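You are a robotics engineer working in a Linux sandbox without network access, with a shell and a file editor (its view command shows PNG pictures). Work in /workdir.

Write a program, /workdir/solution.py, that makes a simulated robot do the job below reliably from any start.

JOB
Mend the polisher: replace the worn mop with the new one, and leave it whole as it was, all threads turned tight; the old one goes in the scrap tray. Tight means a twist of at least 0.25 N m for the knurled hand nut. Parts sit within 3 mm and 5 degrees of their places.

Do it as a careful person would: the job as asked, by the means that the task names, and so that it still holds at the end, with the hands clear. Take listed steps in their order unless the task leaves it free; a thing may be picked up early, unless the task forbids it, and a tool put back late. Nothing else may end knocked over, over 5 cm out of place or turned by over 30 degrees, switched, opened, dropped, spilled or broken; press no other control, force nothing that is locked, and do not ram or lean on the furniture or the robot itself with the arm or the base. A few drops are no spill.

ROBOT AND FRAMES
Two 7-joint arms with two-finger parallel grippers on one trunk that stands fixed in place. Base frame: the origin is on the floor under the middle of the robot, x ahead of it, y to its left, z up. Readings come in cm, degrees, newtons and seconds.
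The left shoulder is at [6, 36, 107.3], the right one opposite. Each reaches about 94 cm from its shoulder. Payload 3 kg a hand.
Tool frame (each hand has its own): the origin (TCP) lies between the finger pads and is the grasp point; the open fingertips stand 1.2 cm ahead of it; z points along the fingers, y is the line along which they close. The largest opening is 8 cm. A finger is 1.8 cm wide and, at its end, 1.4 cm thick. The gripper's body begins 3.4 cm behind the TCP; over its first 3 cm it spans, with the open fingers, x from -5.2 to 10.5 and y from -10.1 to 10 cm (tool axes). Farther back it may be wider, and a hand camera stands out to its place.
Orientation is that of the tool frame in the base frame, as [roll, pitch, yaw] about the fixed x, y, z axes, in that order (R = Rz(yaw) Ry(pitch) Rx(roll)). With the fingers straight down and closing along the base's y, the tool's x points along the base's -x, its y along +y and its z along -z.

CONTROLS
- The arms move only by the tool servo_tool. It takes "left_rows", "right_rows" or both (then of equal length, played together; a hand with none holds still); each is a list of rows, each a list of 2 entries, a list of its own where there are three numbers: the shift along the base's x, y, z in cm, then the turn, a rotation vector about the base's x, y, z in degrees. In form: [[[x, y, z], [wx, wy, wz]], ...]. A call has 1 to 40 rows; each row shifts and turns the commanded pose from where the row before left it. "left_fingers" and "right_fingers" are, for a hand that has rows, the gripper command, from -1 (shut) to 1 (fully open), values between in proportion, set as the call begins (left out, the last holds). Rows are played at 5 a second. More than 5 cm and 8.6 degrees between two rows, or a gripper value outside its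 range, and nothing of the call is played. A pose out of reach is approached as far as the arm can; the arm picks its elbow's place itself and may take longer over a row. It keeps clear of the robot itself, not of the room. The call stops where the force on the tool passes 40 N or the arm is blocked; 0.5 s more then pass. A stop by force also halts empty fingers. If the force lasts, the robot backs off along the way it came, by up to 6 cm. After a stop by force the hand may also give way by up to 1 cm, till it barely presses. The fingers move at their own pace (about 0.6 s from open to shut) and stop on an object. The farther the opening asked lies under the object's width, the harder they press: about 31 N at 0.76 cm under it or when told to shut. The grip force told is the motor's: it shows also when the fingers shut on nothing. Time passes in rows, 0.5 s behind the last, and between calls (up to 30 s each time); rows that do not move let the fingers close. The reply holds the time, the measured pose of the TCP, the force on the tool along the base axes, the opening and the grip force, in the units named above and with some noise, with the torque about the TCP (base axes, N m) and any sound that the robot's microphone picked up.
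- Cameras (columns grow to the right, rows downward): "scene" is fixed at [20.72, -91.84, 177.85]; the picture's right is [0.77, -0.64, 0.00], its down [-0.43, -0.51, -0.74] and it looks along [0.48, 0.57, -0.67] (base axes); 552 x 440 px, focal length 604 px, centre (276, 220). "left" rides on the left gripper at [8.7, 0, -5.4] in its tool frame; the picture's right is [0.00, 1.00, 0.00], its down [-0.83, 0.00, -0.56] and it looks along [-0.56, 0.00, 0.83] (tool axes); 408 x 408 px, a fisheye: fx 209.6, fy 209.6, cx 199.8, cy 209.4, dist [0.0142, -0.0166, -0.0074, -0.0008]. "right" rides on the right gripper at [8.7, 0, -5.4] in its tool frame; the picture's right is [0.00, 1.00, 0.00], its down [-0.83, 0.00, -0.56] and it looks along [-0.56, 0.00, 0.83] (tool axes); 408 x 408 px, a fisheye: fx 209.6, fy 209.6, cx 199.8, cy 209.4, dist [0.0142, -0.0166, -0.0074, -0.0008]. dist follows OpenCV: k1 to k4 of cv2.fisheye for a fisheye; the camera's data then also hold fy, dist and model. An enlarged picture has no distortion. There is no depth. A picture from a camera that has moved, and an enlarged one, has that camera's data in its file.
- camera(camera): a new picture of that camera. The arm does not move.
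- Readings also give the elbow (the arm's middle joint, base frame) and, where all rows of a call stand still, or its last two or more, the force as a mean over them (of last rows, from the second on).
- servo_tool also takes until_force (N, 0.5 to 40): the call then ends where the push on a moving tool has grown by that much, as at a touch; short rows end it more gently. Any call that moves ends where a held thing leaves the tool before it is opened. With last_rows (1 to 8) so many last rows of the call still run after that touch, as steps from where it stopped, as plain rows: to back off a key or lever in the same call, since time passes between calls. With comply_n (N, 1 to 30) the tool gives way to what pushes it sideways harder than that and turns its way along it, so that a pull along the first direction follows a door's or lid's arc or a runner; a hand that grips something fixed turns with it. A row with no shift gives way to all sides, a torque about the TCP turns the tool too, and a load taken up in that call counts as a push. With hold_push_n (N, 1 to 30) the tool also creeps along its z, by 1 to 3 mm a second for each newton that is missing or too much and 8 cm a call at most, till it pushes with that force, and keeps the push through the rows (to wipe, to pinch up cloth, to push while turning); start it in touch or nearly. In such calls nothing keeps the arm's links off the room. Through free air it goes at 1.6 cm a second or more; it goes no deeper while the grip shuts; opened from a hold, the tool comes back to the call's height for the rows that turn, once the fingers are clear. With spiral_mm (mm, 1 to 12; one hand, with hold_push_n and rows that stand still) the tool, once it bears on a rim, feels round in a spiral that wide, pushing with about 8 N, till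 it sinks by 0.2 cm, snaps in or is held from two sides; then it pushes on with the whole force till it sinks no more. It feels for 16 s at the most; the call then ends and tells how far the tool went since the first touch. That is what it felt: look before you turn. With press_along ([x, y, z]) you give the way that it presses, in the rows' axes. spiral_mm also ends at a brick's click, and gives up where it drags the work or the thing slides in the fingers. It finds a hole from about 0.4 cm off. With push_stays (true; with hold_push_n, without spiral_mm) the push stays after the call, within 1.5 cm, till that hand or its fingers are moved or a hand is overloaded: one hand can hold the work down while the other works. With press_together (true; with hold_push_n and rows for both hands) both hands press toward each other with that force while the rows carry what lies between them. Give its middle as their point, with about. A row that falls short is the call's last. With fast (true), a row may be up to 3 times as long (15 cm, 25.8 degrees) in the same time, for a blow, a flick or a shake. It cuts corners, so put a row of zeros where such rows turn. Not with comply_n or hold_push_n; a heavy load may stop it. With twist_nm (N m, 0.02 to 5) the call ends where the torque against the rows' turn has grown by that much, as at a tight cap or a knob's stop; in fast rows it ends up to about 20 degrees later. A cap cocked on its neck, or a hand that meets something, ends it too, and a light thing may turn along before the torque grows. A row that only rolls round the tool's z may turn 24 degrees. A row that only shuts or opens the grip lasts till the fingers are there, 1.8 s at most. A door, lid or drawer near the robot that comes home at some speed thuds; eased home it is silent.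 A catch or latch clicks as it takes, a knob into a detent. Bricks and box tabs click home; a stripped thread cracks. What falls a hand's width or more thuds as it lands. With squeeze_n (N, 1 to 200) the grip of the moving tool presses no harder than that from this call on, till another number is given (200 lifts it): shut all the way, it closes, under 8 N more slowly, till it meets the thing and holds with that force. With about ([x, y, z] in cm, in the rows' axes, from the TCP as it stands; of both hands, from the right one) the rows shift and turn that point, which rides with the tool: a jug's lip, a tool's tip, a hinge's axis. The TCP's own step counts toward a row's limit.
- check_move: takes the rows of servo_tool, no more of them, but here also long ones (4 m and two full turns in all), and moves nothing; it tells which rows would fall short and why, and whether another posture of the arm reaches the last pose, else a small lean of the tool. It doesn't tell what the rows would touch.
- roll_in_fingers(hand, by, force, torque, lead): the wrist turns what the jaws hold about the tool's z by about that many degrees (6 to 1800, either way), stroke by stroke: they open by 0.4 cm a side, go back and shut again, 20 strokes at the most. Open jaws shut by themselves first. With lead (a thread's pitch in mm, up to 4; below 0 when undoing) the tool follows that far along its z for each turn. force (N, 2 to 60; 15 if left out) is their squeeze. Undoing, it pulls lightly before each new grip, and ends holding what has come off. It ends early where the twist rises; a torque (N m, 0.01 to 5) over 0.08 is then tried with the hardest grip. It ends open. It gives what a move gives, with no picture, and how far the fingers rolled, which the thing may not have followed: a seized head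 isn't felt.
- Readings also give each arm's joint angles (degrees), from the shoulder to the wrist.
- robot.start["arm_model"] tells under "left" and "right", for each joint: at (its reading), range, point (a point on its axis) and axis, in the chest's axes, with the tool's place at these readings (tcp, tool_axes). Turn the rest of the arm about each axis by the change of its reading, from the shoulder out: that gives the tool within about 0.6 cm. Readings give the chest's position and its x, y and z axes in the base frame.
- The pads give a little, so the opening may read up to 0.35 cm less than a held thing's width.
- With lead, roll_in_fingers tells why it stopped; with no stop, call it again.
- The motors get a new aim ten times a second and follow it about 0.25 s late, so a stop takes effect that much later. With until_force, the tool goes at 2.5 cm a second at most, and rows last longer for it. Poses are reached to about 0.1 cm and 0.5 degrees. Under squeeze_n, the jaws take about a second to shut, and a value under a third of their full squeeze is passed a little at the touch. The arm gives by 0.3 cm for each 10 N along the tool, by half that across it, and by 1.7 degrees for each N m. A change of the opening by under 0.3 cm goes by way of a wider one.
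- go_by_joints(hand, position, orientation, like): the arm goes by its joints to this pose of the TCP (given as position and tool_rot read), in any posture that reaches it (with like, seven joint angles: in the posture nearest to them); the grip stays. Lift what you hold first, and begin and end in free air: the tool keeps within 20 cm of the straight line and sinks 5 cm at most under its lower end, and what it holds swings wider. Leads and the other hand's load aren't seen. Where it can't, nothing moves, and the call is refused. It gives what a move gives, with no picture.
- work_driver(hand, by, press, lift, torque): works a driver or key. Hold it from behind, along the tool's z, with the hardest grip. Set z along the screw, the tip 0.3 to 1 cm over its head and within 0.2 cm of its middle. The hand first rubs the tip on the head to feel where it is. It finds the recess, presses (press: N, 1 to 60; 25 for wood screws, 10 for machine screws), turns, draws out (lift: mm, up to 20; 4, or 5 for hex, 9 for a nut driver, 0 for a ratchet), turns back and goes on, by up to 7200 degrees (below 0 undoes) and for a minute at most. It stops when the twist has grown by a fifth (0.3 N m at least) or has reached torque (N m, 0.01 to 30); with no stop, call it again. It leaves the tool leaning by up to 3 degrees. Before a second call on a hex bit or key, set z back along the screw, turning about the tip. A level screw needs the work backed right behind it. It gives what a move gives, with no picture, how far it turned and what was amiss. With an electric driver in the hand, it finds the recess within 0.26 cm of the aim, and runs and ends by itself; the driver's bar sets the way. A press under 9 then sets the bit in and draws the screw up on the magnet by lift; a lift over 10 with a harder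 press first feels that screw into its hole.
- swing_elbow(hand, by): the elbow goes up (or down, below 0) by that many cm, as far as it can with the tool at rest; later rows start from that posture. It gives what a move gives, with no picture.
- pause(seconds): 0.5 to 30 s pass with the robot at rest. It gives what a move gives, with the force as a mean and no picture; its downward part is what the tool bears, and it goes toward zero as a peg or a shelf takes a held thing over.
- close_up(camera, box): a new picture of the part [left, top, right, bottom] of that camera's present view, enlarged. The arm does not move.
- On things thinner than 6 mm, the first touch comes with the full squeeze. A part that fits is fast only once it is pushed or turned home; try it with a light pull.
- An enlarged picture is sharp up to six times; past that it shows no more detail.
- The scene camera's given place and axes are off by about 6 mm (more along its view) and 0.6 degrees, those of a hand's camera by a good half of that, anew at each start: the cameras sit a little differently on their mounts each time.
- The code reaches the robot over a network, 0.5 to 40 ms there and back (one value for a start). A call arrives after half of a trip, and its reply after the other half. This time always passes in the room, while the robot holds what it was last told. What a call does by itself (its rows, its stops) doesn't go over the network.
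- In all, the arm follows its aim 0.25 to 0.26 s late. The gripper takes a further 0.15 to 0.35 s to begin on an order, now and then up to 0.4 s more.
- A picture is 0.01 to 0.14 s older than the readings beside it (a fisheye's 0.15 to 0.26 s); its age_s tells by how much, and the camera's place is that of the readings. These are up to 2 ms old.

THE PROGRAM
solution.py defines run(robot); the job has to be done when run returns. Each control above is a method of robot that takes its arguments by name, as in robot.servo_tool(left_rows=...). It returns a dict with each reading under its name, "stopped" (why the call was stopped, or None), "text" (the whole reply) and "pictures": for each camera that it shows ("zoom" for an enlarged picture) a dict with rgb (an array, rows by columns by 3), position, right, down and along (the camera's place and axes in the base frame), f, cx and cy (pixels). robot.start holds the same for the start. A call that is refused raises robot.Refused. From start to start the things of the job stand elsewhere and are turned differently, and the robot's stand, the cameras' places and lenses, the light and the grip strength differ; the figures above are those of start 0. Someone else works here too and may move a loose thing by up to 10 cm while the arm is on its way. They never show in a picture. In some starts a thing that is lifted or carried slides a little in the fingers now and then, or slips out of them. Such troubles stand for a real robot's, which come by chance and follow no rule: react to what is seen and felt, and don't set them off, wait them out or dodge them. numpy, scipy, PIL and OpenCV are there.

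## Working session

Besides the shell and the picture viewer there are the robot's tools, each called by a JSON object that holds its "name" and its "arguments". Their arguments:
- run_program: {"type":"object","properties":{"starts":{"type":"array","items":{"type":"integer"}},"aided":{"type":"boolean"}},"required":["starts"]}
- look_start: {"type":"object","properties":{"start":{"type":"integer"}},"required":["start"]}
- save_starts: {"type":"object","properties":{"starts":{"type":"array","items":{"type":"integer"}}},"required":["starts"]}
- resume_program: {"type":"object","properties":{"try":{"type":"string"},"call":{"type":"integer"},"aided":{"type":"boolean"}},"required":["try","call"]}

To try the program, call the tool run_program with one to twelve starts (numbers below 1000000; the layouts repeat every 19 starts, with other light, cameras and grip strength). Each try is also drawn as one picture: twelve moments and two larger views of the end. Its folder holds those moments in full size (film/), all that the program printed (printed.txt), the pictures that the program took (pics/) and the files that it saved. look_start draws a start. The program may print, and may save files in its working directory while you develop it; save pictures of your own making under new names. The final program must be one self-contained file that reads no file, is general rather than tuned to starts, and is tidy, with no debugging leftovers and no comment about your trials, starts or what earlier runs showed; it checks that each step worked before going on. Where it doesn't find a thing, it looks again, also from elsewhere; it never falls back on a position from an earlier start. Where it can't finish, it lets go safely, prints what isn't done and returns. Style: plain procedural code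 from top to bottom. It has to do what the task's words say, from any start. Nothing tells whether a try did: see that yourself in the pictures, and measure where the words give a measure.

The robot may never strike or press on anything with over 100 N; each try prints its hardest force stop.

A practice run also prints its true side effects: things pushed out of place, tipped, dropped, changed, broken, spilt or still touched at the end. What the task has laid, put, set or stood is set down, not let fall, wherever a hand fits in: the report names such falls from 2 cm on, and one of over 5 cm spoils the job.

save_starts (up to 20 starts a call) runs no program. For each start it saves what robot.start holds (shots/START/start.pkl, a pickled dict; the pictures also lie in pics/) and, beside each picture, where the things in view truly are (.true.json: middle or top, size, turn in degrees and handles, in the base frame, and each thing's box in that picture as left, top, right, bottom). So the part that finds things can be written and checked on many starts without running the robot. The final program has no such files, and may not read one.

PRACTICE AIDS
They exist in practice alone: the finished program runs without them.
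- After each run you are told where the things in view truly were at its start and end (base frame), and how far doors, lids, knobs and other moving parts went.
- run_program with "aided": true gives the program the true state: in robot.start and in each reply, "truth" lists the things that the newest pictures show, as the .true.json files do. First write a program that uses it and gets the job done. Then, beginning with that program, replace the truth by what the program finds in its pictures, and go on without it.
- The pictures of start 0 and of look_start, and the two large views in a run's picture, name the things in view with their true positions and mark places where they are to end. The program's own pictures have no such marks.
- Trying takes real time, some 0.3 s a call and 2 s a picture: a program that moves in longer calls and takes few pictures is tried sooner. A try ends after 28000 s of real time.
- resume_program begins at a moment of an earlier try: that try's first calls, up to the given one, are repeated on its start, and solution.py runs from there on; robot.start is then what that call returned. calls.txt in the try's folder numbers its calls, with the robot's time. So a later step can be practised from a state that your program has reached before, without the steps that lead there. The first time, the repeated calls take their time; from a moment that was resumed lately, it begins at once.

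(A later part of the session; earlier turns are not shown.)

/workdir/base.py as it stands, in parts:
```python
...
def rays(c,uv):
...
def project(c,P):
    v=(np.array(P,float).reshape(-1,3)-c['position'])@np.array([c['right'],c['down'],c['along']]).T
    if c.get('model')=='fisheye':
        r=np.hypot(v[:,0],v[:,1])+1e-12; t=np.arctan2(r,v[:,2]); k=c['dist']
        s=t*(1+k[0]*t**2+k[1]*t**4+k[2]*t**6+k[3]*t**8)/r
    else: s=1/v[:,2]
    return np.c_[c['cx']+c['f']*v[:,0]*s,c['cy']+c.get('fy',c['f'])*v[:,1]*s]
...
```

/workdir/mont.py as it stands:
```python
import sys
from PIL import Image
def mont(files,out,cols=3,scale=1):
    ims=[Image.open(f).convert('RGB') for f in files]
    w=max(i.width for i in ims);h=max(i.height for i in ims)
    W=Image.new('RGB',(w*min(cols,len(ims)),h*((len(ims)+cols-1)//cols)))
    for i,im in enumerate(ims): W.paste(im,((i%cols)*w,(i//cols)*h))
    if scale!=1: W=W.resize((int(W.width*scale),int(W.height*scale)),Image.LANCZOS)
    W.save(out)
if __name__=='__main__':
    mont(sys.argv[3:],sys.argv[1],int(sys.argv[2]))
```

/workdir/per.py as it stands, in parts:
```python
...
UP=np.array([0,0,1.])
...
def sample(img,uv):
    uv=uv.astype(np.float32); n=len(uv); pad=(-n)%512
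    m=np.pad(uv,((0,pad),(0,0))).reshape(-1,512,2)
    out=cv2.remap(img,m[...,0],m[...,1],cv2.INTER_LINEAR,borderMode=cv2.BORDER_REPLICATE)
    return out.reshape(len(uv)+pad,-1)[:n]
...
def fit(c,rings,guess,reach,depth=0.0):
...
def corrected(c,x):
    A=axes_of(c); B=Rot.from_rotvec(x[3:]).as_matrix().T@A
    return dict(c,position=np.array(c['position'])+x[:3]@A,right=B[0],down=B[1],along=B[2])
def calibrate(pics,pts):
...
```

```bash
cd /workdir && for f in e7.py e8.py e9.py e10.py g4.py; do echo "#### $f"; cat $f; done; ls runs; ls shots/0 shots/0/pics
```

```text
#### e7.py
def sh(h,tag=''):
    r=S['r']; print(tag,r[h+'_position'],r[h+'_tool_rot'],'F',r.get(h+'_mean force',r[h+'_wrist_force']),'T',r[h+'_ft_torque'],'w',r[h+'_grip_width'],(r['stopped'] or '')[:20], r.get('heard',''))
def where(robot,name):
    hand(robot); return [t for t in S['truth'] if t['name']==name][-1]
def pick(robot,h,name,zc,az,th,w,a=0.45):
    R=toolR(az,th,True); xy=where(robot,name)['centre']
    move(robot,h,gp(xy,97,az,th,a),R,right_fingers=w/4-1)
    goto(robot,h,gp(xy,zc+6,az,th,a),R)
    k=hand(robot); zoom_at(robot,h,k,[xy[0],xy[1],76],6)
    goto(robot,h,gp(xy,zc,az,th,a),R,until_force=8)
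    r=fingers(robot,h,0,6); sh(h,'grip '+name)
    move(robot,h,pose(h)[0]*[1,1,0]+100*up,step=2)
def thread(robot,h,p0,ztop,zend,R,name,probe=False):
    move(robot,h,p0*[1,1,0]+100*up,R,step=2)
    goto(robot,h,p0*[1,1,0]+ztop*up,R); sh(h,'above')
    k=hand(robot); zoom_at(robot,h,k,pose(h)[0],3); print([(t['centre'],t['tilt']) for t in S['truth'] if t['name']==name])
    n=0
    while pose(h)[0][2]>zend+0.1 and n<3:
        r=rows(robot,h,[[[0,0,-0.25],[0,0,0]]]*6+[Z]*2,until_force=15); sh(h,'  in')
        if r['stopped']: n+=1
        if probe and pose(h)[0][2]<87:
            probe=False
            for d in [[0.05,0,0],[0,0.05,0]]:
                for s in [1]*3+[-1]*6+[1]*3:
                    rows(robot,h,[[(np.array(d)*s).tolist(),[0,0,0]],Z,Z,Z,Z]); sh(h,'     probe')
    print(where(robot,name))
def run(robot):
    begin(robot); h='right'
    move(robot,'left',[60,30,110])
    A=np.array([78.5,-19,0])
    pick(robot,h,'new mop',76.15,30,60,5.5)
    R=toolR(80,60,True)
    thread(robot,h,gp(A+[0.15,0,0],0,80,60),97,83.5,R,'new mop',True)
    if pose(h)[0][2]>84: return
    fingers(robot,h,5.5); move(robot,h,pose(h)[0]*[1,1,0]+98*up,until_force=8)
    move(robot,h,[66,-56,100],toolR(80,45,True))
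    pick(robot,h,'spacer',74.8,50,50,5.5)
    R=toolR(80,50,True)
    thread(robot,h,gp(A+[0,0.15,0],0,80,50),95.5,85.4,R,'spacer')
    if pose(h)[0][2]>86: return
    fingers(robot,h,5.5); move(robot,h,pose(h)[0]*[1,1,0]+98*up,until_force=8)
    move(robot,h,[66,-40,100],toolR(80,45,True))
    pick(robot,h,'cotton mop',76.15,80,50,5.5)
    thread(robot,h,gp(A+[0,-0.25,0],0,80,50),97,88.8,R,'cotton mop')
    if pose(h)[0][2]>89.3: return
    fingers(robot,h,5.5); move(robot,h,pose(h)[0]*[1,1,0]+98*up,until_force=8)
#### e8.py
def run(robot):
    print(robot.start['text']); begin(robot); h='right'
    k=hand(robot); print([(t['name'],t.get('centre'),t['yaw'],t.get('tilt')) for t in S['truth']])
    zoom_at(robot,h,k,pose(h)[0],4)
#### e9.py
def sh(h,tag=''):
    r=S['r']; print(tag,r[h+'_position'],r[h+'_tool_rot'],'F',r.get(h+'_mean force',r[h+'_wrist_force']),'T',r[h+'_ft_torque'],'w',r[h+'_grip_width'],(r['stopped'] or '')[:20], r.get('heard',''))
def where(robot,name):
    hand(robot); return [t for t in S['truth'] if t['name']==name][-1]
def pick(robot,h,name,zc,az,th,w,a=0.45):
    R=toolR(az,th,True); xy=where(robot,name)['centre']
    move(robot,h,gp(xy,97,az,th,a),R,right_fingers=w/4-1)
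    goto(robot,h,gp(xy,zc+6,az,th,a),R)
    k=hand(robot); zoom_at(robot,h,k,[xy[0],xy[1],76],6)
    goto(robot,h,gp(xy,zc,az,th,a),R,until_force=8)
    r=fingers(robot,h,0,6); sh(h,'grip '+name)
    move(robot,h,pose(h)[0]*[1,1,0]+100*up,step=2)
def thread(robot,h,p0,ztop,zend,R,name,probe=False):
    move(robot,h,p0*[1,1,0]+100*up,R,step=2)
    goto(robot,h,p0*[1,1,0]+ztop*up,R); sh(h,'above')
    k=hand(robot); zoom_at(robot,h,k,pose(h)[0],3); print([(t['centre'],t['tilt']) for t in S['truth'] if t['name']==name])
    n=0
    while pose(h)[0][2]>zend+0.1 and n<3:
        r=rows(robot,h,[[[0,0,-0.25],[0,0,0]]]*6+[Z]*2,until_force=15); sh(h,'  in')
        if r['stopped']: n+=1
        if probe and pose(h)[0][2]<87:
            probe=False
            for d in [[0.05,0,0],[0,0.05,0]]:
                for s in [1]*3+[-1]*6+[1]*3:
                    rows(robot,h,[[(np.array(d)*s).tolist(),[0,0,0]],Z,Z,Z,Z]); sh(h,'     probe')
    print(where(robot,name))

def vpick(robot,h,name,z,w):
    R=toolR(180,0,True); move(robot,h,[64,-15,100],R,right_fingers=w/4-1); xy=[t for t in (hand(robot) and S['truth']) if t['name']==name and t['centre'][2]<77][0]['centre']
    goto(robot,h,[xy[0],xy[1],z+5],R)
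    k=hand(robot); zoom_at(robot,h,k,[xy[0],xy[1],75],5)
    goto(robot,h,[xy[0],xy[1],z],R,until_force=8)
    r=fingers(robot,h,0,6); sh(h,'grip '+name)
    move(robot,h,pose(h)[0]*[1,1,0]+98*up,step=2)
def run(robot):
    begin(robot); h='right'
    A=np.array([78.5,-19,0]); R=toolR(180,0,True)
    move(robot,h,A+102*up,R); k=hand(robot); zoom_at(robot,h,k,A+90*up,6); print([(t['name'],t.get('centre')) for t in S['truth']])
    vpick(robot,h,'clamp flange',75.4,8)
    thread(robot,h,A+[0.1,0,0],95,89.8,R,'clamp flange')
    fingers(robot,h,8); move(robot,h,pose(h)[0]*[1,1,0]+98*up,until_force=8)
    vpick(robot,h,'knurled hand nut',75.5,6.5)
    thread(robot,h,A+[0.0,0.1,0],95,91.2,R,'knurled hand nut')
    for i in range(5):
        r=note(robot.roll_in_fingers(hand=h,by=540,force=20,lead=1.75,torque=0.4)); sh(h,'roll'); print({k:v for k,v in r.items() if not k.startswith(('left','right','chest','truth','text'))})
        print(where(robot,'knurled hand nut'))
        if r['stopped']: break
        goto(robot,h,A+pose(h)[0][2]*up,R)
#### e10.py
import pickle
def run(robot):
    begin(robot); h='right'; D={'truth':robot.start['truth']}
    A=np.array([t for t in robot.start['truth'] if t['name']=='end cap'][0]['centre'])*[1,1,0]
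    move(robot,'left',[62,34,110]); rows(robot,'left',[Z]*2); D['left']=hand(robot,'left')
    D['survey']=[]
    for p in [(66,-6,108),(66,-42,108)]:
        move(robot,h,p); rows(robot,h,[Z]*2); D['survey'].append(hand(robot))
    D['scene']=robot.camera(camera='scene')['pictures']['scene']
    D['cal']=[]
    for az,th,z in [(180,0,106),(270,0,99),(355,0,102),(265,0,104),(180,0,99),(110,0,100),(80,50,98),(80,60,106),(50,50,101)]:
        move(robot,h,A+z*up,toolR(az,th,True)); rows(robot,h,[Z]*3)
        k=hand(robot); D['cal'].append(zoom_at(robot,h,k,A+87.2*up,5.5))
    r=robot.check_move(right_rows=[[[10,0,-20],[0,0,0]]]); print({k:v for k,v in r.items() if k!='truth'})
    r=robot.check_move(right_rows=[[[30,0,0],[0,0,0]],[[0,0,-20],[0,0,0]]]); print({k:v for k,v in r.items() if k!='truth'})
    pickle.dump(D,open('D.pkl','wb'))
#### g4.py
from per import *
import pickle,time
np.set_printoptions(precision=3,suppress=True,linewidth=170)
COT=[(3.2,2,'dark'),(3.88,2,'dark'),(4.97,2,'edge')]
for s in [0,4,6,8,11,13,15,17]:
    D=pickle.load(open(f'runs/014_start{s}/D.pkl','rb'))
    T=np.array([t for t in D['truth'] if t['name']=='cotton mop'][0]['centre'])-[0,0,1.6]
    t0=time.time(); F=[fit(c,COT,T+[.3,-.3,.3],1.2,1.5) for c in D['cal']]
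    x,X,r=calibrate(D['cal'],[f[0] for f in F])
    print(s,'err',X-T,'cam',x[:3],np.degrees(x[3:]),'lat',np.linalg.norm(r[:,:3],axis=1).max()*0.02,'dep',r[:,3]*.15,round(time.time()-t0,1))
    if s in (0,15):
        print(np.array([f[1] for f in F]))
        c=corrected(D['cal'][7],x); a=np.linspace(0,6.283,720); u=np.c_[np.cos(a),np.sin(a),0*a]; rr=np.arange(2.8,5.3,0.01)
        pr=np.array([sample(c['rgb'].astype(np.float32),project(c,T+2*UP+u*q)).mean() for q in rr])
        print([round(rr[i],2) for i in range(5,len(rr)-5) if pr[i]==pr[i-5:i+6].min() and pr[i]<pr[i-5:i+6].max()-5], rr[np.argmin(np.diff(pr[170:]))+170])
002_start1
003_start5
004_start1
005_start1
006_start1
007_start1
008_start1
009_start1
010_start1
011_start1
012_start1
013_start1
014_start0
014_start11
014_start13
014_start15
014_start17
014_start4
014_start6
014_start8
shots/0:
pics
start.pkl

shots/0/pics:
000_left.json
000_left.png
000_left.true.json
000_right.json
000_right.png
000_right.true.json
000_scene.json
000_scene.png
000_scene.true.json
```

```bash
cd /workdir && cat shots/0/pics/000_scene.true.json | head -80; for f in e2.py e3.py e4.py e5.py e6.py; do echo "#### $f"; cat $f; done; python -c "
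import pickle
from PIL import Image
ims=[]
for s in [0,6,13]:
    D=pickle.load(open(f'runs/014_start{s}/D.pkl','rb'))
    for i,c in enumerate(D['survey']+[D['left'],D['scene']]):
        Image.fromarray(c['rgb']).save(f'/tmp/v{s}_{i}.png')
"; python mont.py /tmp/m.png 4 /tmp/v0_?.png /tmp/v6_?.png /tmp/v13_?.png
```

```text
{"time_s": 0.0, "things": [{"name": "new mop", "centre": [78.3, -36.8, 75.6], "size": [10.0, 10.0, 3.2], "yaw": 16.0, "tilt": 0, "foot_top_z": [74.0, 77.2], "box": [300, 303, 348, 347]}, {"name": "cotton mop", "centre": [78.5, -19.0, 86.8], "size": [10.0, 10.0, 3.2], "yaw": -90.0, "tilt": 0, "foot_top_z": [85.2, 88.4], "box": [246, 224, 293, 261]}, {"name": "clamp flange", "centre": [78.5, -19.0, 89.0], "size": [5.4, 5.4, 1.2], "yaw": -90.0, "tilt": 0, "foot_top_z": [88.4, 89.6], "box": [257, 226, 282, 243]}, {"name": "knurled hand nut", "centre": [78.5, -19.0, 90.5], "size": [4.4, 4.4, 1.8], "yaw": -90.0, "tilt": 0, "foot_top_z": [89.6, 91.4], "box": [259, 218, 280, 235]}, {"name": "end cap", "centre": [78.5, -19.0, 92.4], "size": [2.2, 2.2, 1.9], "yaw": -90.0, "tilt": 0, "foot_top_z": [91.5, 93.4], "box": [264, 214, 274, 227]}, {"name": "worn mop", "centre": [78.5, -19.0, 81.6], "size": [10.0, 10.0, 3.2], "yaw": -90.0, "tilt": 0, "foot_top_z": [80.0, 83.2], "box": [247, 250, 293, 278]}, {"name": "scrap tray", "top": [84.5, 23.0, 74.4], "size": [12.8, 12.8], "yaw": -90.0}]}#### e2.py
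def run(robot):
    note(robot.start); c=robot.start['pictures']['scene']; h='right'
    A=np.array([78.5,-19,0]); up=np.array([0,0,1.])
    R=toolR(80,0,True)
    move(robot,h,A+102*up,R); show(h)
    for i in range(3): note(robot.pause(seconds=0.5)); show(h)
    goto(robot,h,A+102*up,R); show(h)
    k=hand(robot); zoom_at(robot,h,k,A+92*up,6)
    fingers(robot,h,4)
    goto(robot,h,A+92.9*up,R); show(h)
    k=hand(robot); zoom_at(robot,h,k,A+92*up,4)
    r=fingers(robot,h,0,6); show(h,'grip')
    for i in range(8):
        r=rows(robot,h,[[[0,0,0.15],[0,0,0]],Z,Z,Z]); show(h,'pull'); 
        if 'sound' in r['text']: print(r['text'])
        if abs(r[h+'_wrist_force'][2])>28: break
    ptruth(robot); zoom_at(robot,'scene',c,A+92*up,6)
    rows(robot,h,[[[0,0,0.5],[0,0,0]]]*6,until_force=15); show(h)
    ptruth(robot); zoom_at(robot,'scene',c,A+92*up,6)
#### e3.py
up=np.array([0,0,1.])
def park(robot,h,xy,z,R,w):
    goto(robot,h,[xy[0],xy[1],pose(h)[0][2]],R)
    goto(robot,h,[xy[0],xy[1],z+1],R); show(h,'over')
    rows(robot,h,[[[0,0,-0.15],[0,0,0]]]*12,until_force=3); show(h,'down')
    fingers(robot,h,w); show(h,'open')
    move(robot,h,pose(h)[0]+8*up); k=hand(robot); zoom_at(robot,h,k,[xy[0],xy[1],75],5)
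def run(robot):
    note(robot.start); c=robot.start['pictures']['scene']; h='right'
    A=np.array([78.5,-19,0])
    R=toolR(180,0,True)
    move(robot,h,A+102*up,R)
    fingers(robot,h,4)
    goto(robot,h,A+92.9*up,R); show(h)
    r=fingers(robot,h,0,6); show(h,'grip')
    r=rows(robot,h,[[[0,0,0.3],[0,0,0]]]*8); print(r['text'][-200:])
    move(robot,h,A+98*up)
    park(robot,h,(62,-25),75.4,R,4)
    move(robot,h,pose(h)[0]*[1,1,0]+100*up)
    move(robot,h,A+100*up,R,right_fingers=0.6)
    k=hand(robot); zoom_at(robot,h,k,A+91*up,4)
    goto(robot,h,A+91.1*up,R); show(h)
    r=fingers(robot,h,0,6); show(h,'grip nut')
    for i in range(6):
        r=rows(robot,h,[[[0,0,0],[0,0,4]]]*2+[Z]*2,twist_nm=1.5); show(h,'twist')
    ptruth(robot)
    r=note(robot.roll_in_fingers(hand=h,by=-360,force=30,lead=-1.5)); print(r['text']); ptruth(robot)
    zoom_at(robot,'scene',c,A+92*up,6)
#### e4.py
up=np.array([0,0,1.])
def run(robot):
    note(robot.start); c=ptruth(robot); h='right'
    A=np.array([78.5,-19,0])
    for i in range(8):
        r=note(robot.roll_in_fingers(hand=h,by=-360,force=20,lead=-1.5)); show(h); print(r['text'].split('chest axes')[1][50:]); print({k:v for k,v in r.items() if not k.startswith(('left','right','chest','truth','text'))})
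        rr=robot.camera(camera='scene'); print([t for t in rr['truth'] if 'nut' in t['name']])
        if r['right_gripper_force']>5: break
    zoom_at(robot,'scene',c,A+92*up,6)
    r=rows(robot,h,[[[0,0,0.3],[0,0,0]]]*12,until_force=6); show(h)
    zoom_at(robot,'scene',c,A+92*up,4)
    k=hand(robot); zoom_at(robot,h,k,A+93*up,4)
#### e5.py
up=np.array([0,0,1.])
def park(robot,h,p,R,w,back=None):
    goto(robot,h,[p[0],p[1],pose(h)[0][2]],R)
    goto(robot,h,[p[0],p[1],p[2]+1],R); show(h,'over')
    rows(robot,h,[[[0,0,-0.15],[0,0,0]]]*12,until_force=3); show(h,'down')
    fingers(robot,h,w); show(h,'open')
    move(robot,h,pose(h)[0]+6*up); k=hand(robot); zoom_at(robot,h,k,[p[0],p[1],76],5)
def gp(xy,zc,az,th,a=0.45):
    d=np.array([np.cos(np.radians(az)),np.sin(np.radians(az)),0]); t=np.radians(th)
    return np.array([xy[0],xy[1],zc+1.2*np.cos(t)+0.9*np.sin(t)])-a*d
def run(robot):
    note(robot.start if 'right_position' in robot.start else robot.pause(seconds=0.5)); c=ptruth(robot); h='right'
    A=np.array([78.5,-19,0]); R=toolR(180,0,True)
    move(robot,h,A+98*up,toolR(270,0,True)); move(robot,h,A+98*up,R)
    park(robot,h,(62,-15,74.8+0.7),R,6.5)
    move(robot,h,pose(h)[0]*[1,1,0]+98*up)
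    move(robot,h,A+98*up,R,right_fingers=1)
    goto(robot,h,A+89.8*up,R); show(h)
    r=fingers(robot,h,0,6); show(h,'grip flange')
    r=rows(robot,h,[[[0,0,0.5],[0,0,0]]]*12,until_force=8); show(h)
    zoom_at(robot,'scene',c,A+90*up,4)
    park(robot,h,(62,-5,75.4),R,8)
    move(robot,h,pose(h)[0]*[1,1,0]+99*up)
    az,th=80,50; R=toolR(az,th,True)
    move(robot,h,gp(A,99,az,th),R,right_fingers=0.4); show(h)
    goto(robot,h,gp(A,94,az,th),R); show(h)
    k=hand(robot); zoom_at(robot,h,k,A+88*up,5)
    goto(robot,h,gp(A,87.35,az,th),R); show(h)
    r=fingers(robot,h,0,6); show(h,'grip cotton')
    zoom_at(robot,'scene',c,A+90*up,12)
    k=hand(robot); zoom_at(robot,h,k,A+88*up,3)
    for i in range(4):
        r=rows(robot,h,[[[0,0,0.5],[0,0,0]]]*4+[Z]*3,until_force=8); show(h)
    ptruth(robot)
    zoom_at(robot,'scene',c,A+88*up,8)
    k=hand(robot); zoom_at(robot,h,k,A+96*up,3)
#### e6.py
def run(robot):
    begin(robot); c=ptruth(robot); h='right'
    A=np.array([78.5,-19,0])
    az,th=80,50; R=toolR(az,th,True)
    move(robot,h,pose(h)[0]+2*up)
    park(robot,h,gp((66,-38),76.15,az,th),R,5.5)
    move(robot,h,pose(h)[0]*[1,1,0]+97*up)
    goto(robot,h,gp(A,94,az,th),R); show(h)
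    k=hand(robot); zoom_at(robot,h,k,A+86*up,5)
    goto(robot,h,gp(A,84.0,az,th),R,until_force=8); show(h)
    r=fingers(robot,h,0,6); show(h,'grip spacer')
    k=hand(robot); zoom_at(robot,h,k,A+85*up,3)
    for i in range(3):
        r=rows(robot,h,[[[0,0,0.5],[0,0,0]]]*8+[Z]*3,until_force=8); show(h)
    k=hand(robot); zoom_at(robot,h,k,A+96*up,3)
    park(robot,h,gp((66,-54),74.8,az,th),R,5.5)
    move(robot,h,pose(h)[0]*[1,1,0]+97*up)
    az,th=80,60; R=toolR(az,th,True)
    goto(robot,h,gp(A,94,az,th),R); show(h)
    k=hand(robot); zoom_at(robot,h,k,A+86*up,5)
    goto(robot,h,gp(A,82.15,az,th),R,until_force=8); show(h)
    r=fingers(robot,h,0,6); show(h,'grip worn')
    k=hand(robot); zoom_at(robot,h,k,A+83*up,3)
    zoom_at(robot,'scene',c,A+88*up,12)
    for i in range(4):
        r=rows(robot,h,[[[0,0,0.5],[0,0,0]]]*8+[Z]*3,until_force=8); show(h)
    k=hand(robot); zoom_at(robot,h,k,A+98*up,3)
    park(robot,h,gp((70,6),76.15,az,th),R,5.5)
    move(robot,h,pose(h)[0]*[1,1,0]+99*up)
    move(robot,h,[60,-45,105])
    ptruth(robot)
    zoom_at(robot,'scene',c,A+86*up,9)
    h='left'; R=toolR(-25,20)
    goto(robot,h,gp((70,6),86,-25,20,0),R,left_fingers=0.4); show(h)
    k=hand(robot,h); zoom_at(robot,h,k,[70,6,77],6)
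    goto(robot,h,gp((70,6),76.15,-25,20,0),R); show(h)
    r=fingers(robot,h,0,6); show(h,'grip worn')
    move(robot,h,pose(h)[0]+5*up)
    park(robot,h,gp((84.5,23),76.55,-10,20,0),toolR(-10,20),5.5)
    ptruth(robot)
```

View /tmp/m.png

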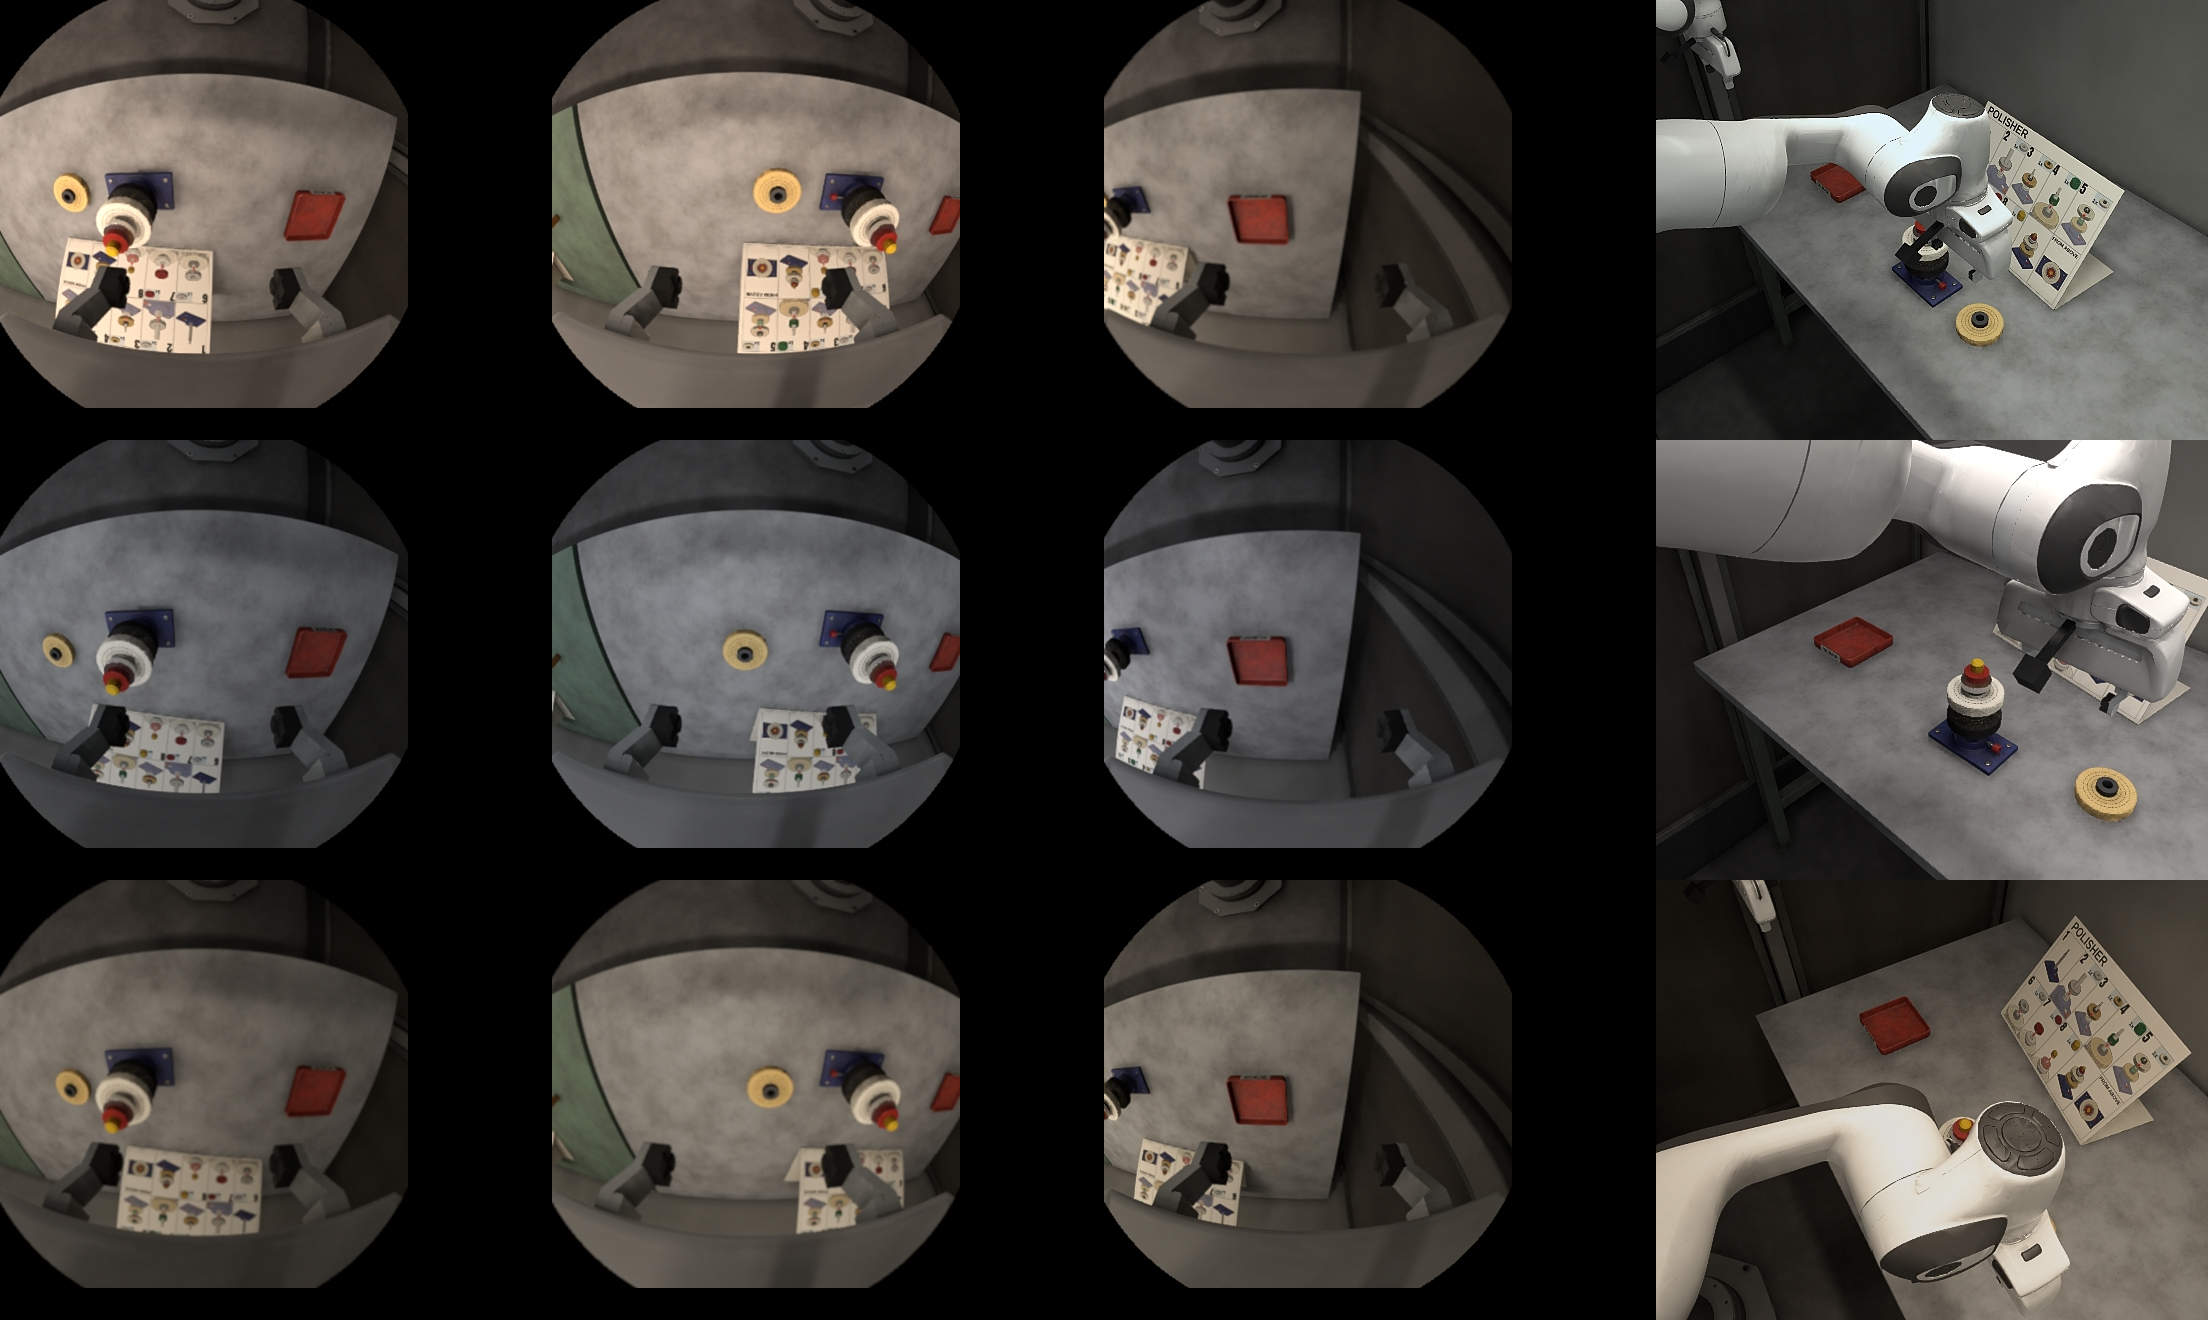

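View /workdir/start0/pics/000_scene.png

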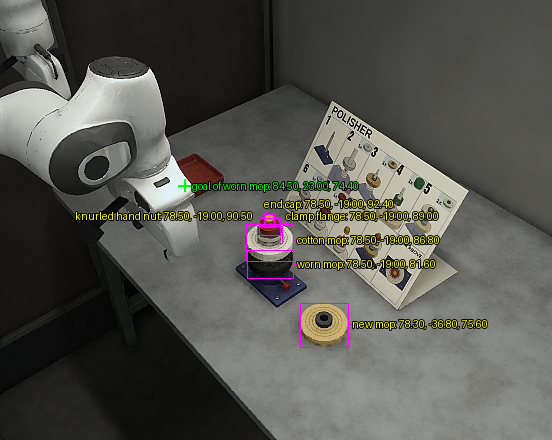

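```bash
cd /workdir && for r in 004 005 006 007 008 009 010 011 012 013; do echo $r $(ls runs/${r}_start1/pics | grep png | tr '\n' ' '); done; python - <<'E'
import json,glob
for s in range(19):
    t=json.load(open(f'/workdir/shots/{s}/pics/000_scene.true.json'))
    al={}
    for cam in ['scene','left','right']:
        for x in json.load(open(f'/workdir/shots/{s}/pics/000_{cam}.true.json'))['things']: al[x['name']]=x
    print(s,[(k,v.get('centre',v.get('top'))[:2]) for k,v in al.items() if k in('new mop','end cap','scrap tray')],[k for k in al if k not in ('new mop','end cap','scrap tray','cotton mop','clamp flange','knurled hand nut','worn mop')])
E
```

```text
004 000_left.png 000_right.png 000_scene.png 009_right.png 010_zoom.png 016_right.png 017_zoom.png 030_scene.png 031_zoom.png 033_scene.png 034_zoom.png
005 000_left.png 000_right.png 000_scene.png 022_right.png 023_zoom.png 027_right.png 028_zoom.png 041_scene.png 044_scene.png 045_zoom.png
006 045_scene.png 048_scene.png 051_scene.png 054_scene.png 057_scene.png 060_scene.png 061_zoom.png 063_zoom.png 064_right.png 065_zoom.png
007 067_zoom.png 068_scene.png 081_right.png 082_zoom.png 091_zoom.png 101_right.png 102_zoom.png 109_right.png 110_zoom.png 115_zoom.png 116_right.png 117_zoom.png 122_scene.png 123_zoom.png 124_right.png 125_zoom.png
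008 127_zoom.png 128_scene.png 139_right.png 140_zoom.png 146_right.png 147_zoom.png 152_right.png 153_zoom.png 157_right.png 158_zoom.png 169_right.png 170_zoom.png 175_right.png 176_zoom.png 182_right.png 183_zoom.png 184_zoom.png 189_right.png 190_zoom.png 201_right.png 202_zoom.png 205_scene.png 206_zoom.png 210_left.png 211_zoom.png 227_left.png 228_zoom.png 229_scene.png
009 231_scene.png 237_right.png 238_zoom.png 247_right.png 248_zoom.png 254_right.png
010 232_scene.png 234_right.png 236_right.png 239_right.png 241_right.png 244_right.png 246_right.png 249_right.png 254_left.png 255_scene.png 258_right.png
011 168_right.png 169_zoom.png
012 232_scene.png 234_right.png 239_right.png 240_zoom.png 251_right.png 252_zoom.png 289_right.png 293_right.png 298_right.png 299_zoom.png 310_right.png 311_zoom.png 320_right.png 324_right.png 329_right.png 330_zoom.png 341_right.png 342_zoom.png 349_right.png
013 354_right.png 355_zoom.png 357_right.png 361_right.png 362_zoom.png 373_right.png 374_zoom.png 379_right.png 383_right.png 387_right.png 388_zoom.png 399_right.png 400_zoom.png 406_right.png 409_right.png 415_right.png 421_right.png 427_right.png 432_right.png
0 [('new mop', [78.3, -36.8]), ('end cap', [78.5, -19.0]), ('scrap tray', [84.5, 23.0])] []
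1 [('new mop', [91.4, -34.7]), ('end cap', [78.5, -19.0]), ('scrap tray', [84.5, 23.0])] []
2 [('new mop', [83.0, -34.0]), ('end cap', [78.5, -19.0]), ('scrap tray', [84.5, 23.0])] []
3 [('new mop', [84.5, -40.7]), ('end cap', [78.5, -19.0]), ('scrap tray', [84.5, 23.0])] []
4 [('new mop', [79.4, -37.0]), ('end cap', [78.5, -14.0]), ('scrap tray', [84.5, 28.0])] []
5 [('new mop', [79.5, -35.8]), ('end cap', [78.5, -14.0]), ('scrap tray', [84.5, 28.0])] []
6 [('new mop', [84.0, -43.5]), ('end cap', [78.5, -19.0]), ('scrap tray', [84.5, 23.0])] []
7 [('new mop', [81.4, -31.8]), ('end cap', [78.5, -14.0]), ('scrap tray', [84.5, 28.0])] []
8 [('new mop', [81.4, -37.2]), ('end cap', [78.5, -19.0]), ('scrap tray', [84.5, 23.0])] []
9 [('new mop', [89.5, -33.8]), ('end cap', [78.5, -19.0]), ('scrap tray', [84.5, 23.0])] []
10 [('new mop', [71.2, -34.2]), ('end cap', [78.5, -19.0]), ('scrap tray', [84.5, 23.0])] []
11 [('new mop', [64.4, -17.7]), ('end cap', [78.5, -14.0]), ('scrap tray', [84.5, 28.0])] []
12 [('new mop', [91.8, -36.4]), ('end cap', [78.5, -19.0]), ('scrap tray', [84.5, 23.0])] []
13 [('new mop', [83.2, -37.9]), ('end cap', [78.5, -19.0]), ('scrap tray', [84.5, 23.0])] []
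14 [('new mop', [76.6, -48.3]), ('end cap', [78.5, -19.0]), ('scrap tray', [84.5, 23.0])] []
15 [('new mop', [82.6, -44.5]), ('end cap', [78.5, -19.0]), ('scrap tray', [84.5, 23.0])] []
16 [('new mop', [82.1, -34.6]), ('end cap', [78.5, -19.0]), ('scrap tray', [84.5, 23.0])] []
17 [('new mop', [77.6, -27.8]), ('end cap', [78.5, -14.0]), ('scrap tray', [84.5, 28.0])] []
18 [('new mop', [70.2, -38.4]), ('end cap', [78.5, -19.0]), ('scrap tray', [84.5, 23.0])] []
```

```bash
cd /workdir && R=runs; python - <<'E'
from mont import mont
f=['004_start1/pics/010_zoom','004_start1/pics/017_zoom','005_start1/pics/023_zoom','005_start1/pics/028_zoom','006_start1/pics/065_zoom','007_start1/pics/082_zoom',
'007_start1/pics/102_zoom','007_start1/pics/110_zoom','007_start1/pics/117_zoom','008_start1/pics/147_zoom','008_start1/pics/153_zoom','008_start1/pics/158_zoom',
'008_start1/pics/170_zoom','008_start1/pics/176_zoom','008_start1/pics/183_zoom','008_start1/pics/211_zoom','012_start1/pics/240_zoom','012_start1/pics/252_zoom',
'012_start1/pics/299_zoom','012_start1/pics/311_zoom','013_start1/pics/362_zoom','013_start1/pics/374_zoom','013_start1/pics/388_zoom','013_start1/pics/400_zoom']
mont(['runs/'+x+'.png' for x in f],'/tmp/m.png',6,0.75)
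E
```

```text
(no output)
```

View /tmp/m.png

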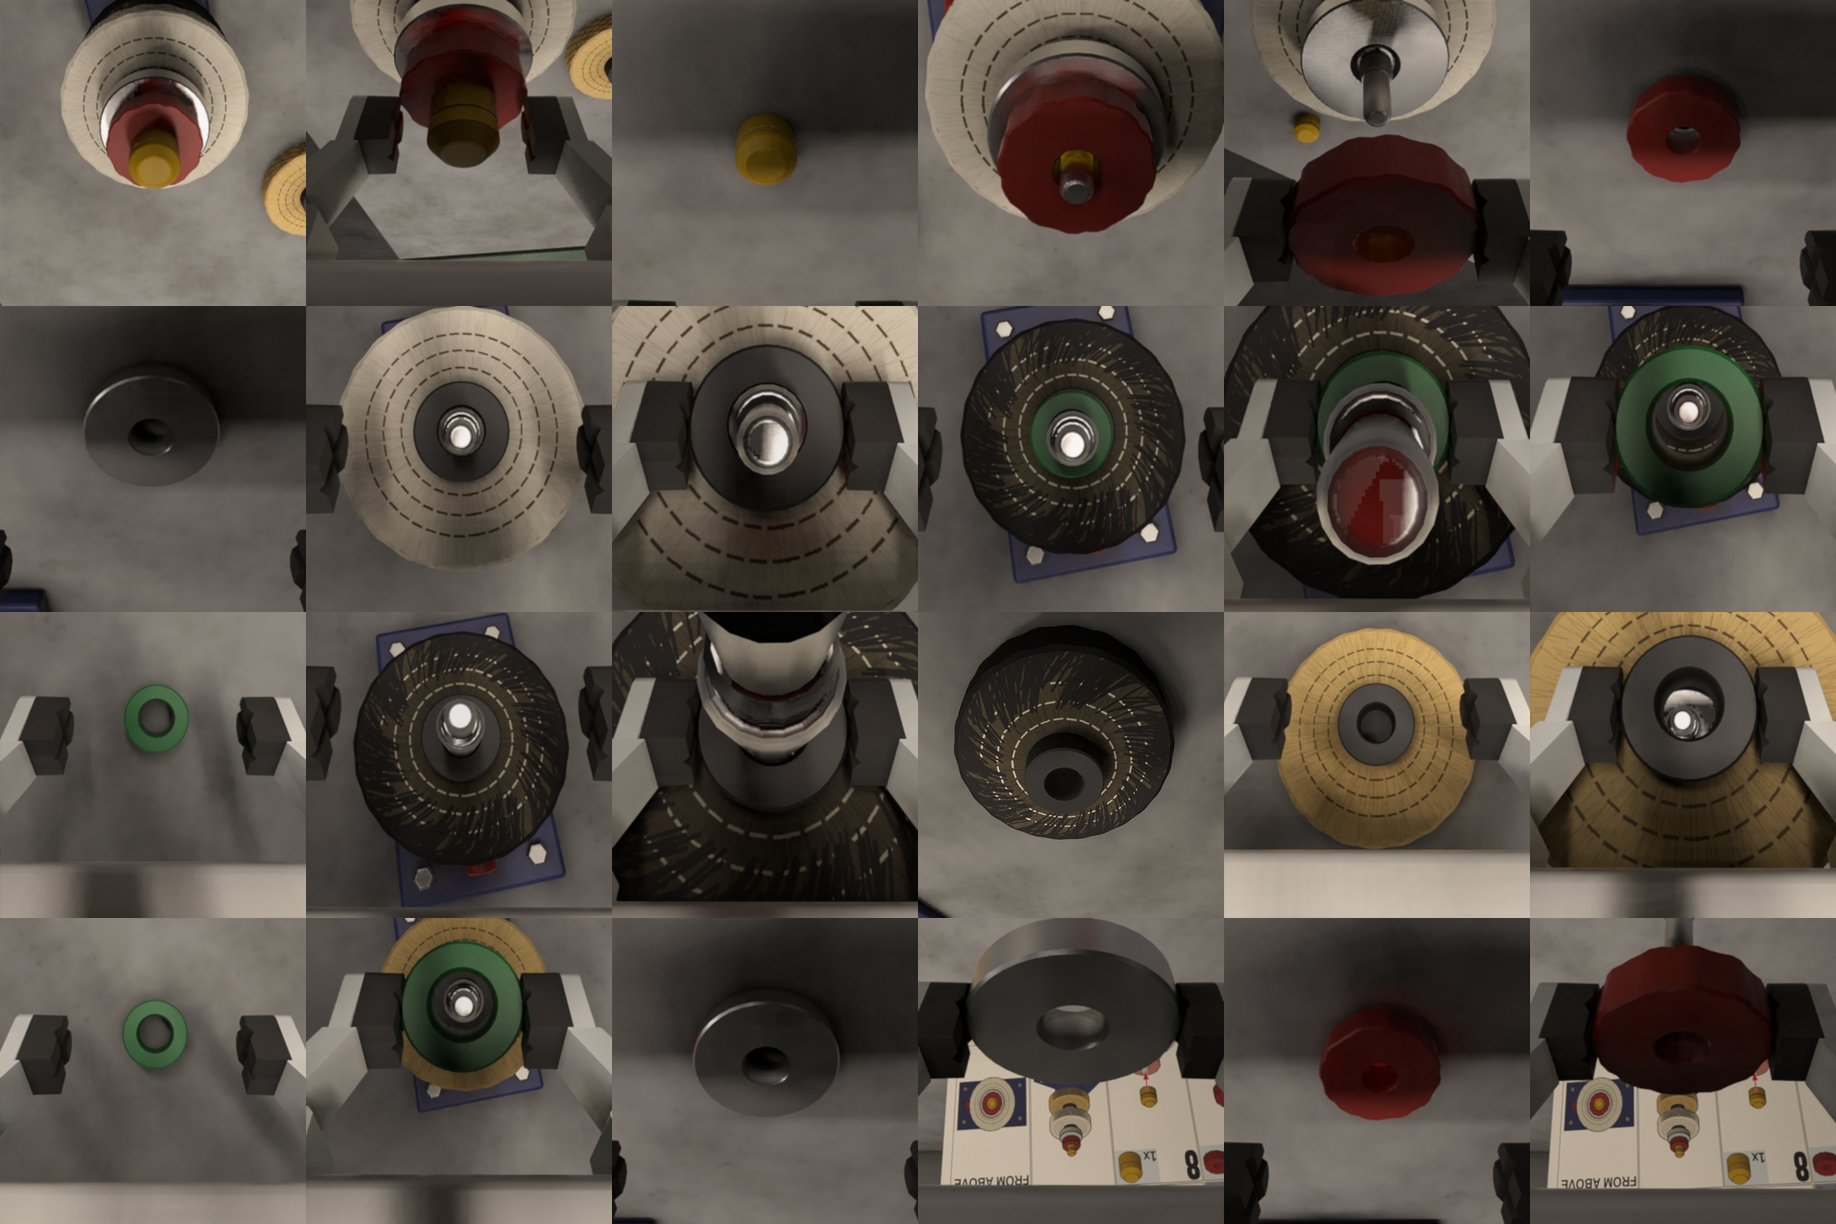

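```bash
cd /workdir && cat > g5.py <<'E'
from per import *
import pickle,time
np.set_printoptions(precision=3,suppress=True,linewidth=170)
COT=[(3.2,2,'dark'),(3.88,2,'dark'),(4.97,2,'edge')]
def ringpts(c,P,r,kind):
    g=np.log(c['rgb'].astype(np.float32)+8).mean(2); g=cv2.GaussianBlur(g,(0,0),1.0)
    a=np.arange(360)*np.pi/180; u=np.c_[np.cos(a),np.sin(a),0*a]; q=np.arange(-0.3,0.301,0.01)
    X=P+2*UP+u[:,None]*(r+q)[None,:,None]
    uv=project(c,X); pr=sample(g,uv).reshape(360,-1)
    s=(pr[:,:-20]+pr[:,20:])/2-pr[:,10:-10]; s2=np.minimum(pr[:,:-20],pr[:,20:])-pr[:,10:-10]
    k=s.argmax(1); ok=(s2[np.arange(360),k]>0.12)&(k>0)&(k<s.shape[1]-1)
    return uv.reshape(360,-1,2)[np.arange(360),k+10][ok]
for s in [0,4,6,8,11,13,15,17]:
    D=pickle.load(open(f'runs/014_start{s}/D.pkl','rb'))
    T=np.array([t for t in D['truth'] if t['name']=='cotton mop'][0]['centre'])-[0,0,1.6]
    F=[fit(c,COT,T+[.3,-.3,.3],1.2,1.5)[0] for c in D['cal']]
    pts=[[ringpts(c,P,r,'dark') for r in (3.2,3.88)] for c,P in zip(D['cal'],F)]
    def res(x,mode):
        out=[]
        for c,pp in zip(D['cal'],pts):
            k=corrected(c,x[:6])
            for j,p in enumerate(pp):
                v=rays(k,p); z=x[8]+2; X=k['position']+v*((z-k['position'][2])/v[:,2])[:,None]
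                out.append((np.hypot(*(X[:,:2]-x[6:8]).T)-x[9+j])/0.02)
        out.append(x[:3]/0.3); out.append(x[3:6]/0.007)
        return np.concatenate(out)
    r=least_squares(res,np.r_[np.zeros(6),T,3.2,3.88],loss='soft_l1',args=(0,))
    x=r.x; print(s,'err',x[6:9]-T,'r',x[9:],'cam',x[:3],np.degrees(x[3:6]),'mad',np.median(np.abs(r.fun))*0.02, D['cal'][0]['f'], D['survey'][0]['f'])
print({k:v for k,v in D['cal'][0].items() if k!='rgb'})
print({k:v for k,v in D['survey'][0].items() if k!='rgb'})
E
python g5.py
```

```text
0 err [0.116 0.052 0.034] r [3.096 3.802] cam [-0.013 -0.1   -0.584] [ 0.423 -0.02  -0.58 ] mad 0.009849773007770235 870.3 209.6
4 err [ 0.04  -0.138  0.087] r [3.091 3.789] cam [ 0.283 -0.096  0.518] [ 0.042 -0.223 -0.19 ] mad 0.01158842712962782 857.7 209.6
6 err [-0.172  0.06   0.014] r [3.102 3.809] cam [ 0.062 -0.031 -0.476] [-0.002 -0.308 -0.238] mad 0.009919016273809422 885.6 209.6
8 err [0.071 0.123 0.077] r [3.089 3.792] cam [-0.107  0.281 -0.632] [ 0.044  0.154 -0.016] mad 0.011279541073707655 857.7 209.6
11 err [-0.13  -0.112  0.055] r [3.096 3.798] cam [ 0.016 -0.379  0.124] [-0.391 -0.095 -0.062] mad 0.008443888990910642 870.3 209.6
13 err [-0.105 -0.052  0.021] r [3.105 3.812] cam [ 0.271  0.152 -0.122] [-0.063 -0.239 -0.175] mad 0.010189251221461193 857.7 209.6
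15 err [-0.174 -0.013  0.034] r [3.099 3.805] cam [-0.113  0.123 -0.235] [-0.481  0.283  0.365] mad 0.00910124498467102 865.7 209.6
17 err [0.092 0.109 0.05 ] r [3.094 3.797] cam [ 0.228  0.102 -0.136] [-0.306  0.269 -0.251] mad 0.010853207061437997 864.6 209.6
{'position': array([ 70.  , -13.7 , 111.59]), 'right': array([-0.   ,  1.   , -0.001]), 'down': array([0.828, 0.001, 0.561]), 'along': array([ 0.561, -0.001, -0.828]), 'f': 864.6, 'cx': 217.0, 'cy': 450.9, 'age_s': 0.229}
{'position': array([ 57.41,  -5.83, 113.65]), 'right': array([-0.001,  1.   , -0.001]), 'down': array([0.828, 0.001, 0.561]), 'along': array([ 0.561, -0.   , -0.828]), 'f': 209.6, 'cx': 199.8, 'cy': 209.4, 'fy': 209.6, 'dist': array([ 0.014, -0.017, -0.007, -0.001]), 'model': 'fisheye', 'age_s': 0.228}
```

```bash
cd /workdir && cat > g6.py <<'E'
from per import *
import pickle,time
np.set_printoptions(precision=3,suppress=True,linewidth=170)
COT=[(3.1,2,'dark'),(3.8,2,'dark')]
for s in [0,4,6,8,11,13,15,17]:
    D=pickle.load(open(f'runs/014_start{s}/D.pkl','rb'))
    t=[t for t in D['truth'] if t['name']=='cotton mop'][0]
    T=np.array(t['centre'])-[0,0,1.6]
    F=[fit(c,COT,T+[.3,-.3,.3],1.2,1.5) for c in D['cal']]
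    x,X,r=calibrate(D['cal'],[f[0] for f in F])
    print(s,'yaw',t['yaw'],'err',X-T,'lat',round(np.linalg.norm(r[:,:3],axis=1).max()*0.02,3),'dep',r[:,3]*.15)
    for name,rings in [('disc edge',[(4.93,2,'edge')]),('flange',[(2.7,4.4,'edge')]),('nut',[(2.15,6.2,'edge')])]:
        E=np.array([fit(corrected(c,x),rings,X,0.4)[0]-T for c in D['cal'][6:]])
        print('     ',name,E[:,:2].mean(0),E[:,:2].std(0))
E
python g6.py
```

```text
0 yaw -90.0 err [0.118 0.053 0.036] lat 0.033 dep [ 0.057 -0.013  0.017 -0.018  0.053 -0.013 -0.011 -0.021 -0.039]
      disc edge [0.112 0.042] [0.018 0.008]
      flange [ 0.09  -0.001] [0.022 0.038]
      nut [0.124 0.045] [0.011 0.011]
4 yaw -90.0 err [ 0.034 -0.137  0.035] lat 0.034 dep [-0.005 -0.032  0.09  -0.031 -0.017 -0.031  0.052 -0.032  0.023]
      disc edge [ 0.041 -0.123] [0.025 0.02 ]
      flange [ 0.026 -0.146] [0.054 0.04 ]
      nut [ 0.066 -0.123] [0.019 0.012]
6 yaw -90.0 err [-0.172  0.059  0.037] lat 0.025 dep [ 0.066 -0.007  0.02  -0.02   0.051 -0.064 -0.033 -0.001 -0.03 ]
      disc edge [-0.175  0.056] [0.011 0.012]
      flange [-0.199  0.032] [0.029 0.009]
      nut [-0.163  0.036] [0.006 0.024]
8 yaw -90.0 err [0.071 0.125 0.025] lat 0.032 dep [ 0.009 -0.042 -0.021 -0.026  0.023 -0.025  0.021  0.037 -0.009]
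      disc edge [0.065 0.13 ] [0.021 0.018]
      flange [0.069 0.147] [0.059 0.058]
      nut [0.068 0.132] [0.01  0.027]
11 yaw -90.0 err [-0.13  -0.113  0.033] lat 0.027 dep [ 0.034 -0.045  0.034 -0.049  0.055 -0.055 -0.011 -0.007  0.016]
      disc edge [-0.135 -0.1  ] [0.012 0.009]
      flange [-0.11  -0.143] [0.01  0.031]
      nut [-0.115 -0.107] [0.011 0.011]
13 yaw -90.0 err [-0.105 -0.051  0.043] lat 0.031 dep [ 0.014 -0.015  0.022 -0.008  0.064 -0.032 -0.007 -0.016  0.019]
      disc edge [-0.109 -0.048] [0.012 0.019]
      flange [-0.107 -0.083] [0.041 0.025]
      nut [-0.105 -0.069] [0.007 0.001]
15 yaw -90.0 err [-0.175 -0.015  0.031] lat 0.019 dep [-0.021 -0.     0.019 -0.049  0.018 -0.038  0.072 -0.006 -0.008]
      disc edge [-0.184  0.008] [0.017 0.018]
      flange [-0.195 -0.   ] [0.033 0.002]
      nut [-0.178 -0.005] [0.008 0.019]
17 yaw -90.0 err [0.091 0.109 0.029] lat 0.028 dep [ 0.027 -0.031  0.054 -0.037  0.013 -0.022  0.023 -0.001 -0.016]
      disc edge [0.086 0.114] [0.003 0.003]
      flange [0.046 0.097] [0.027 0.017]
      nut [0.089 0.128] [0.009 0.016]
```

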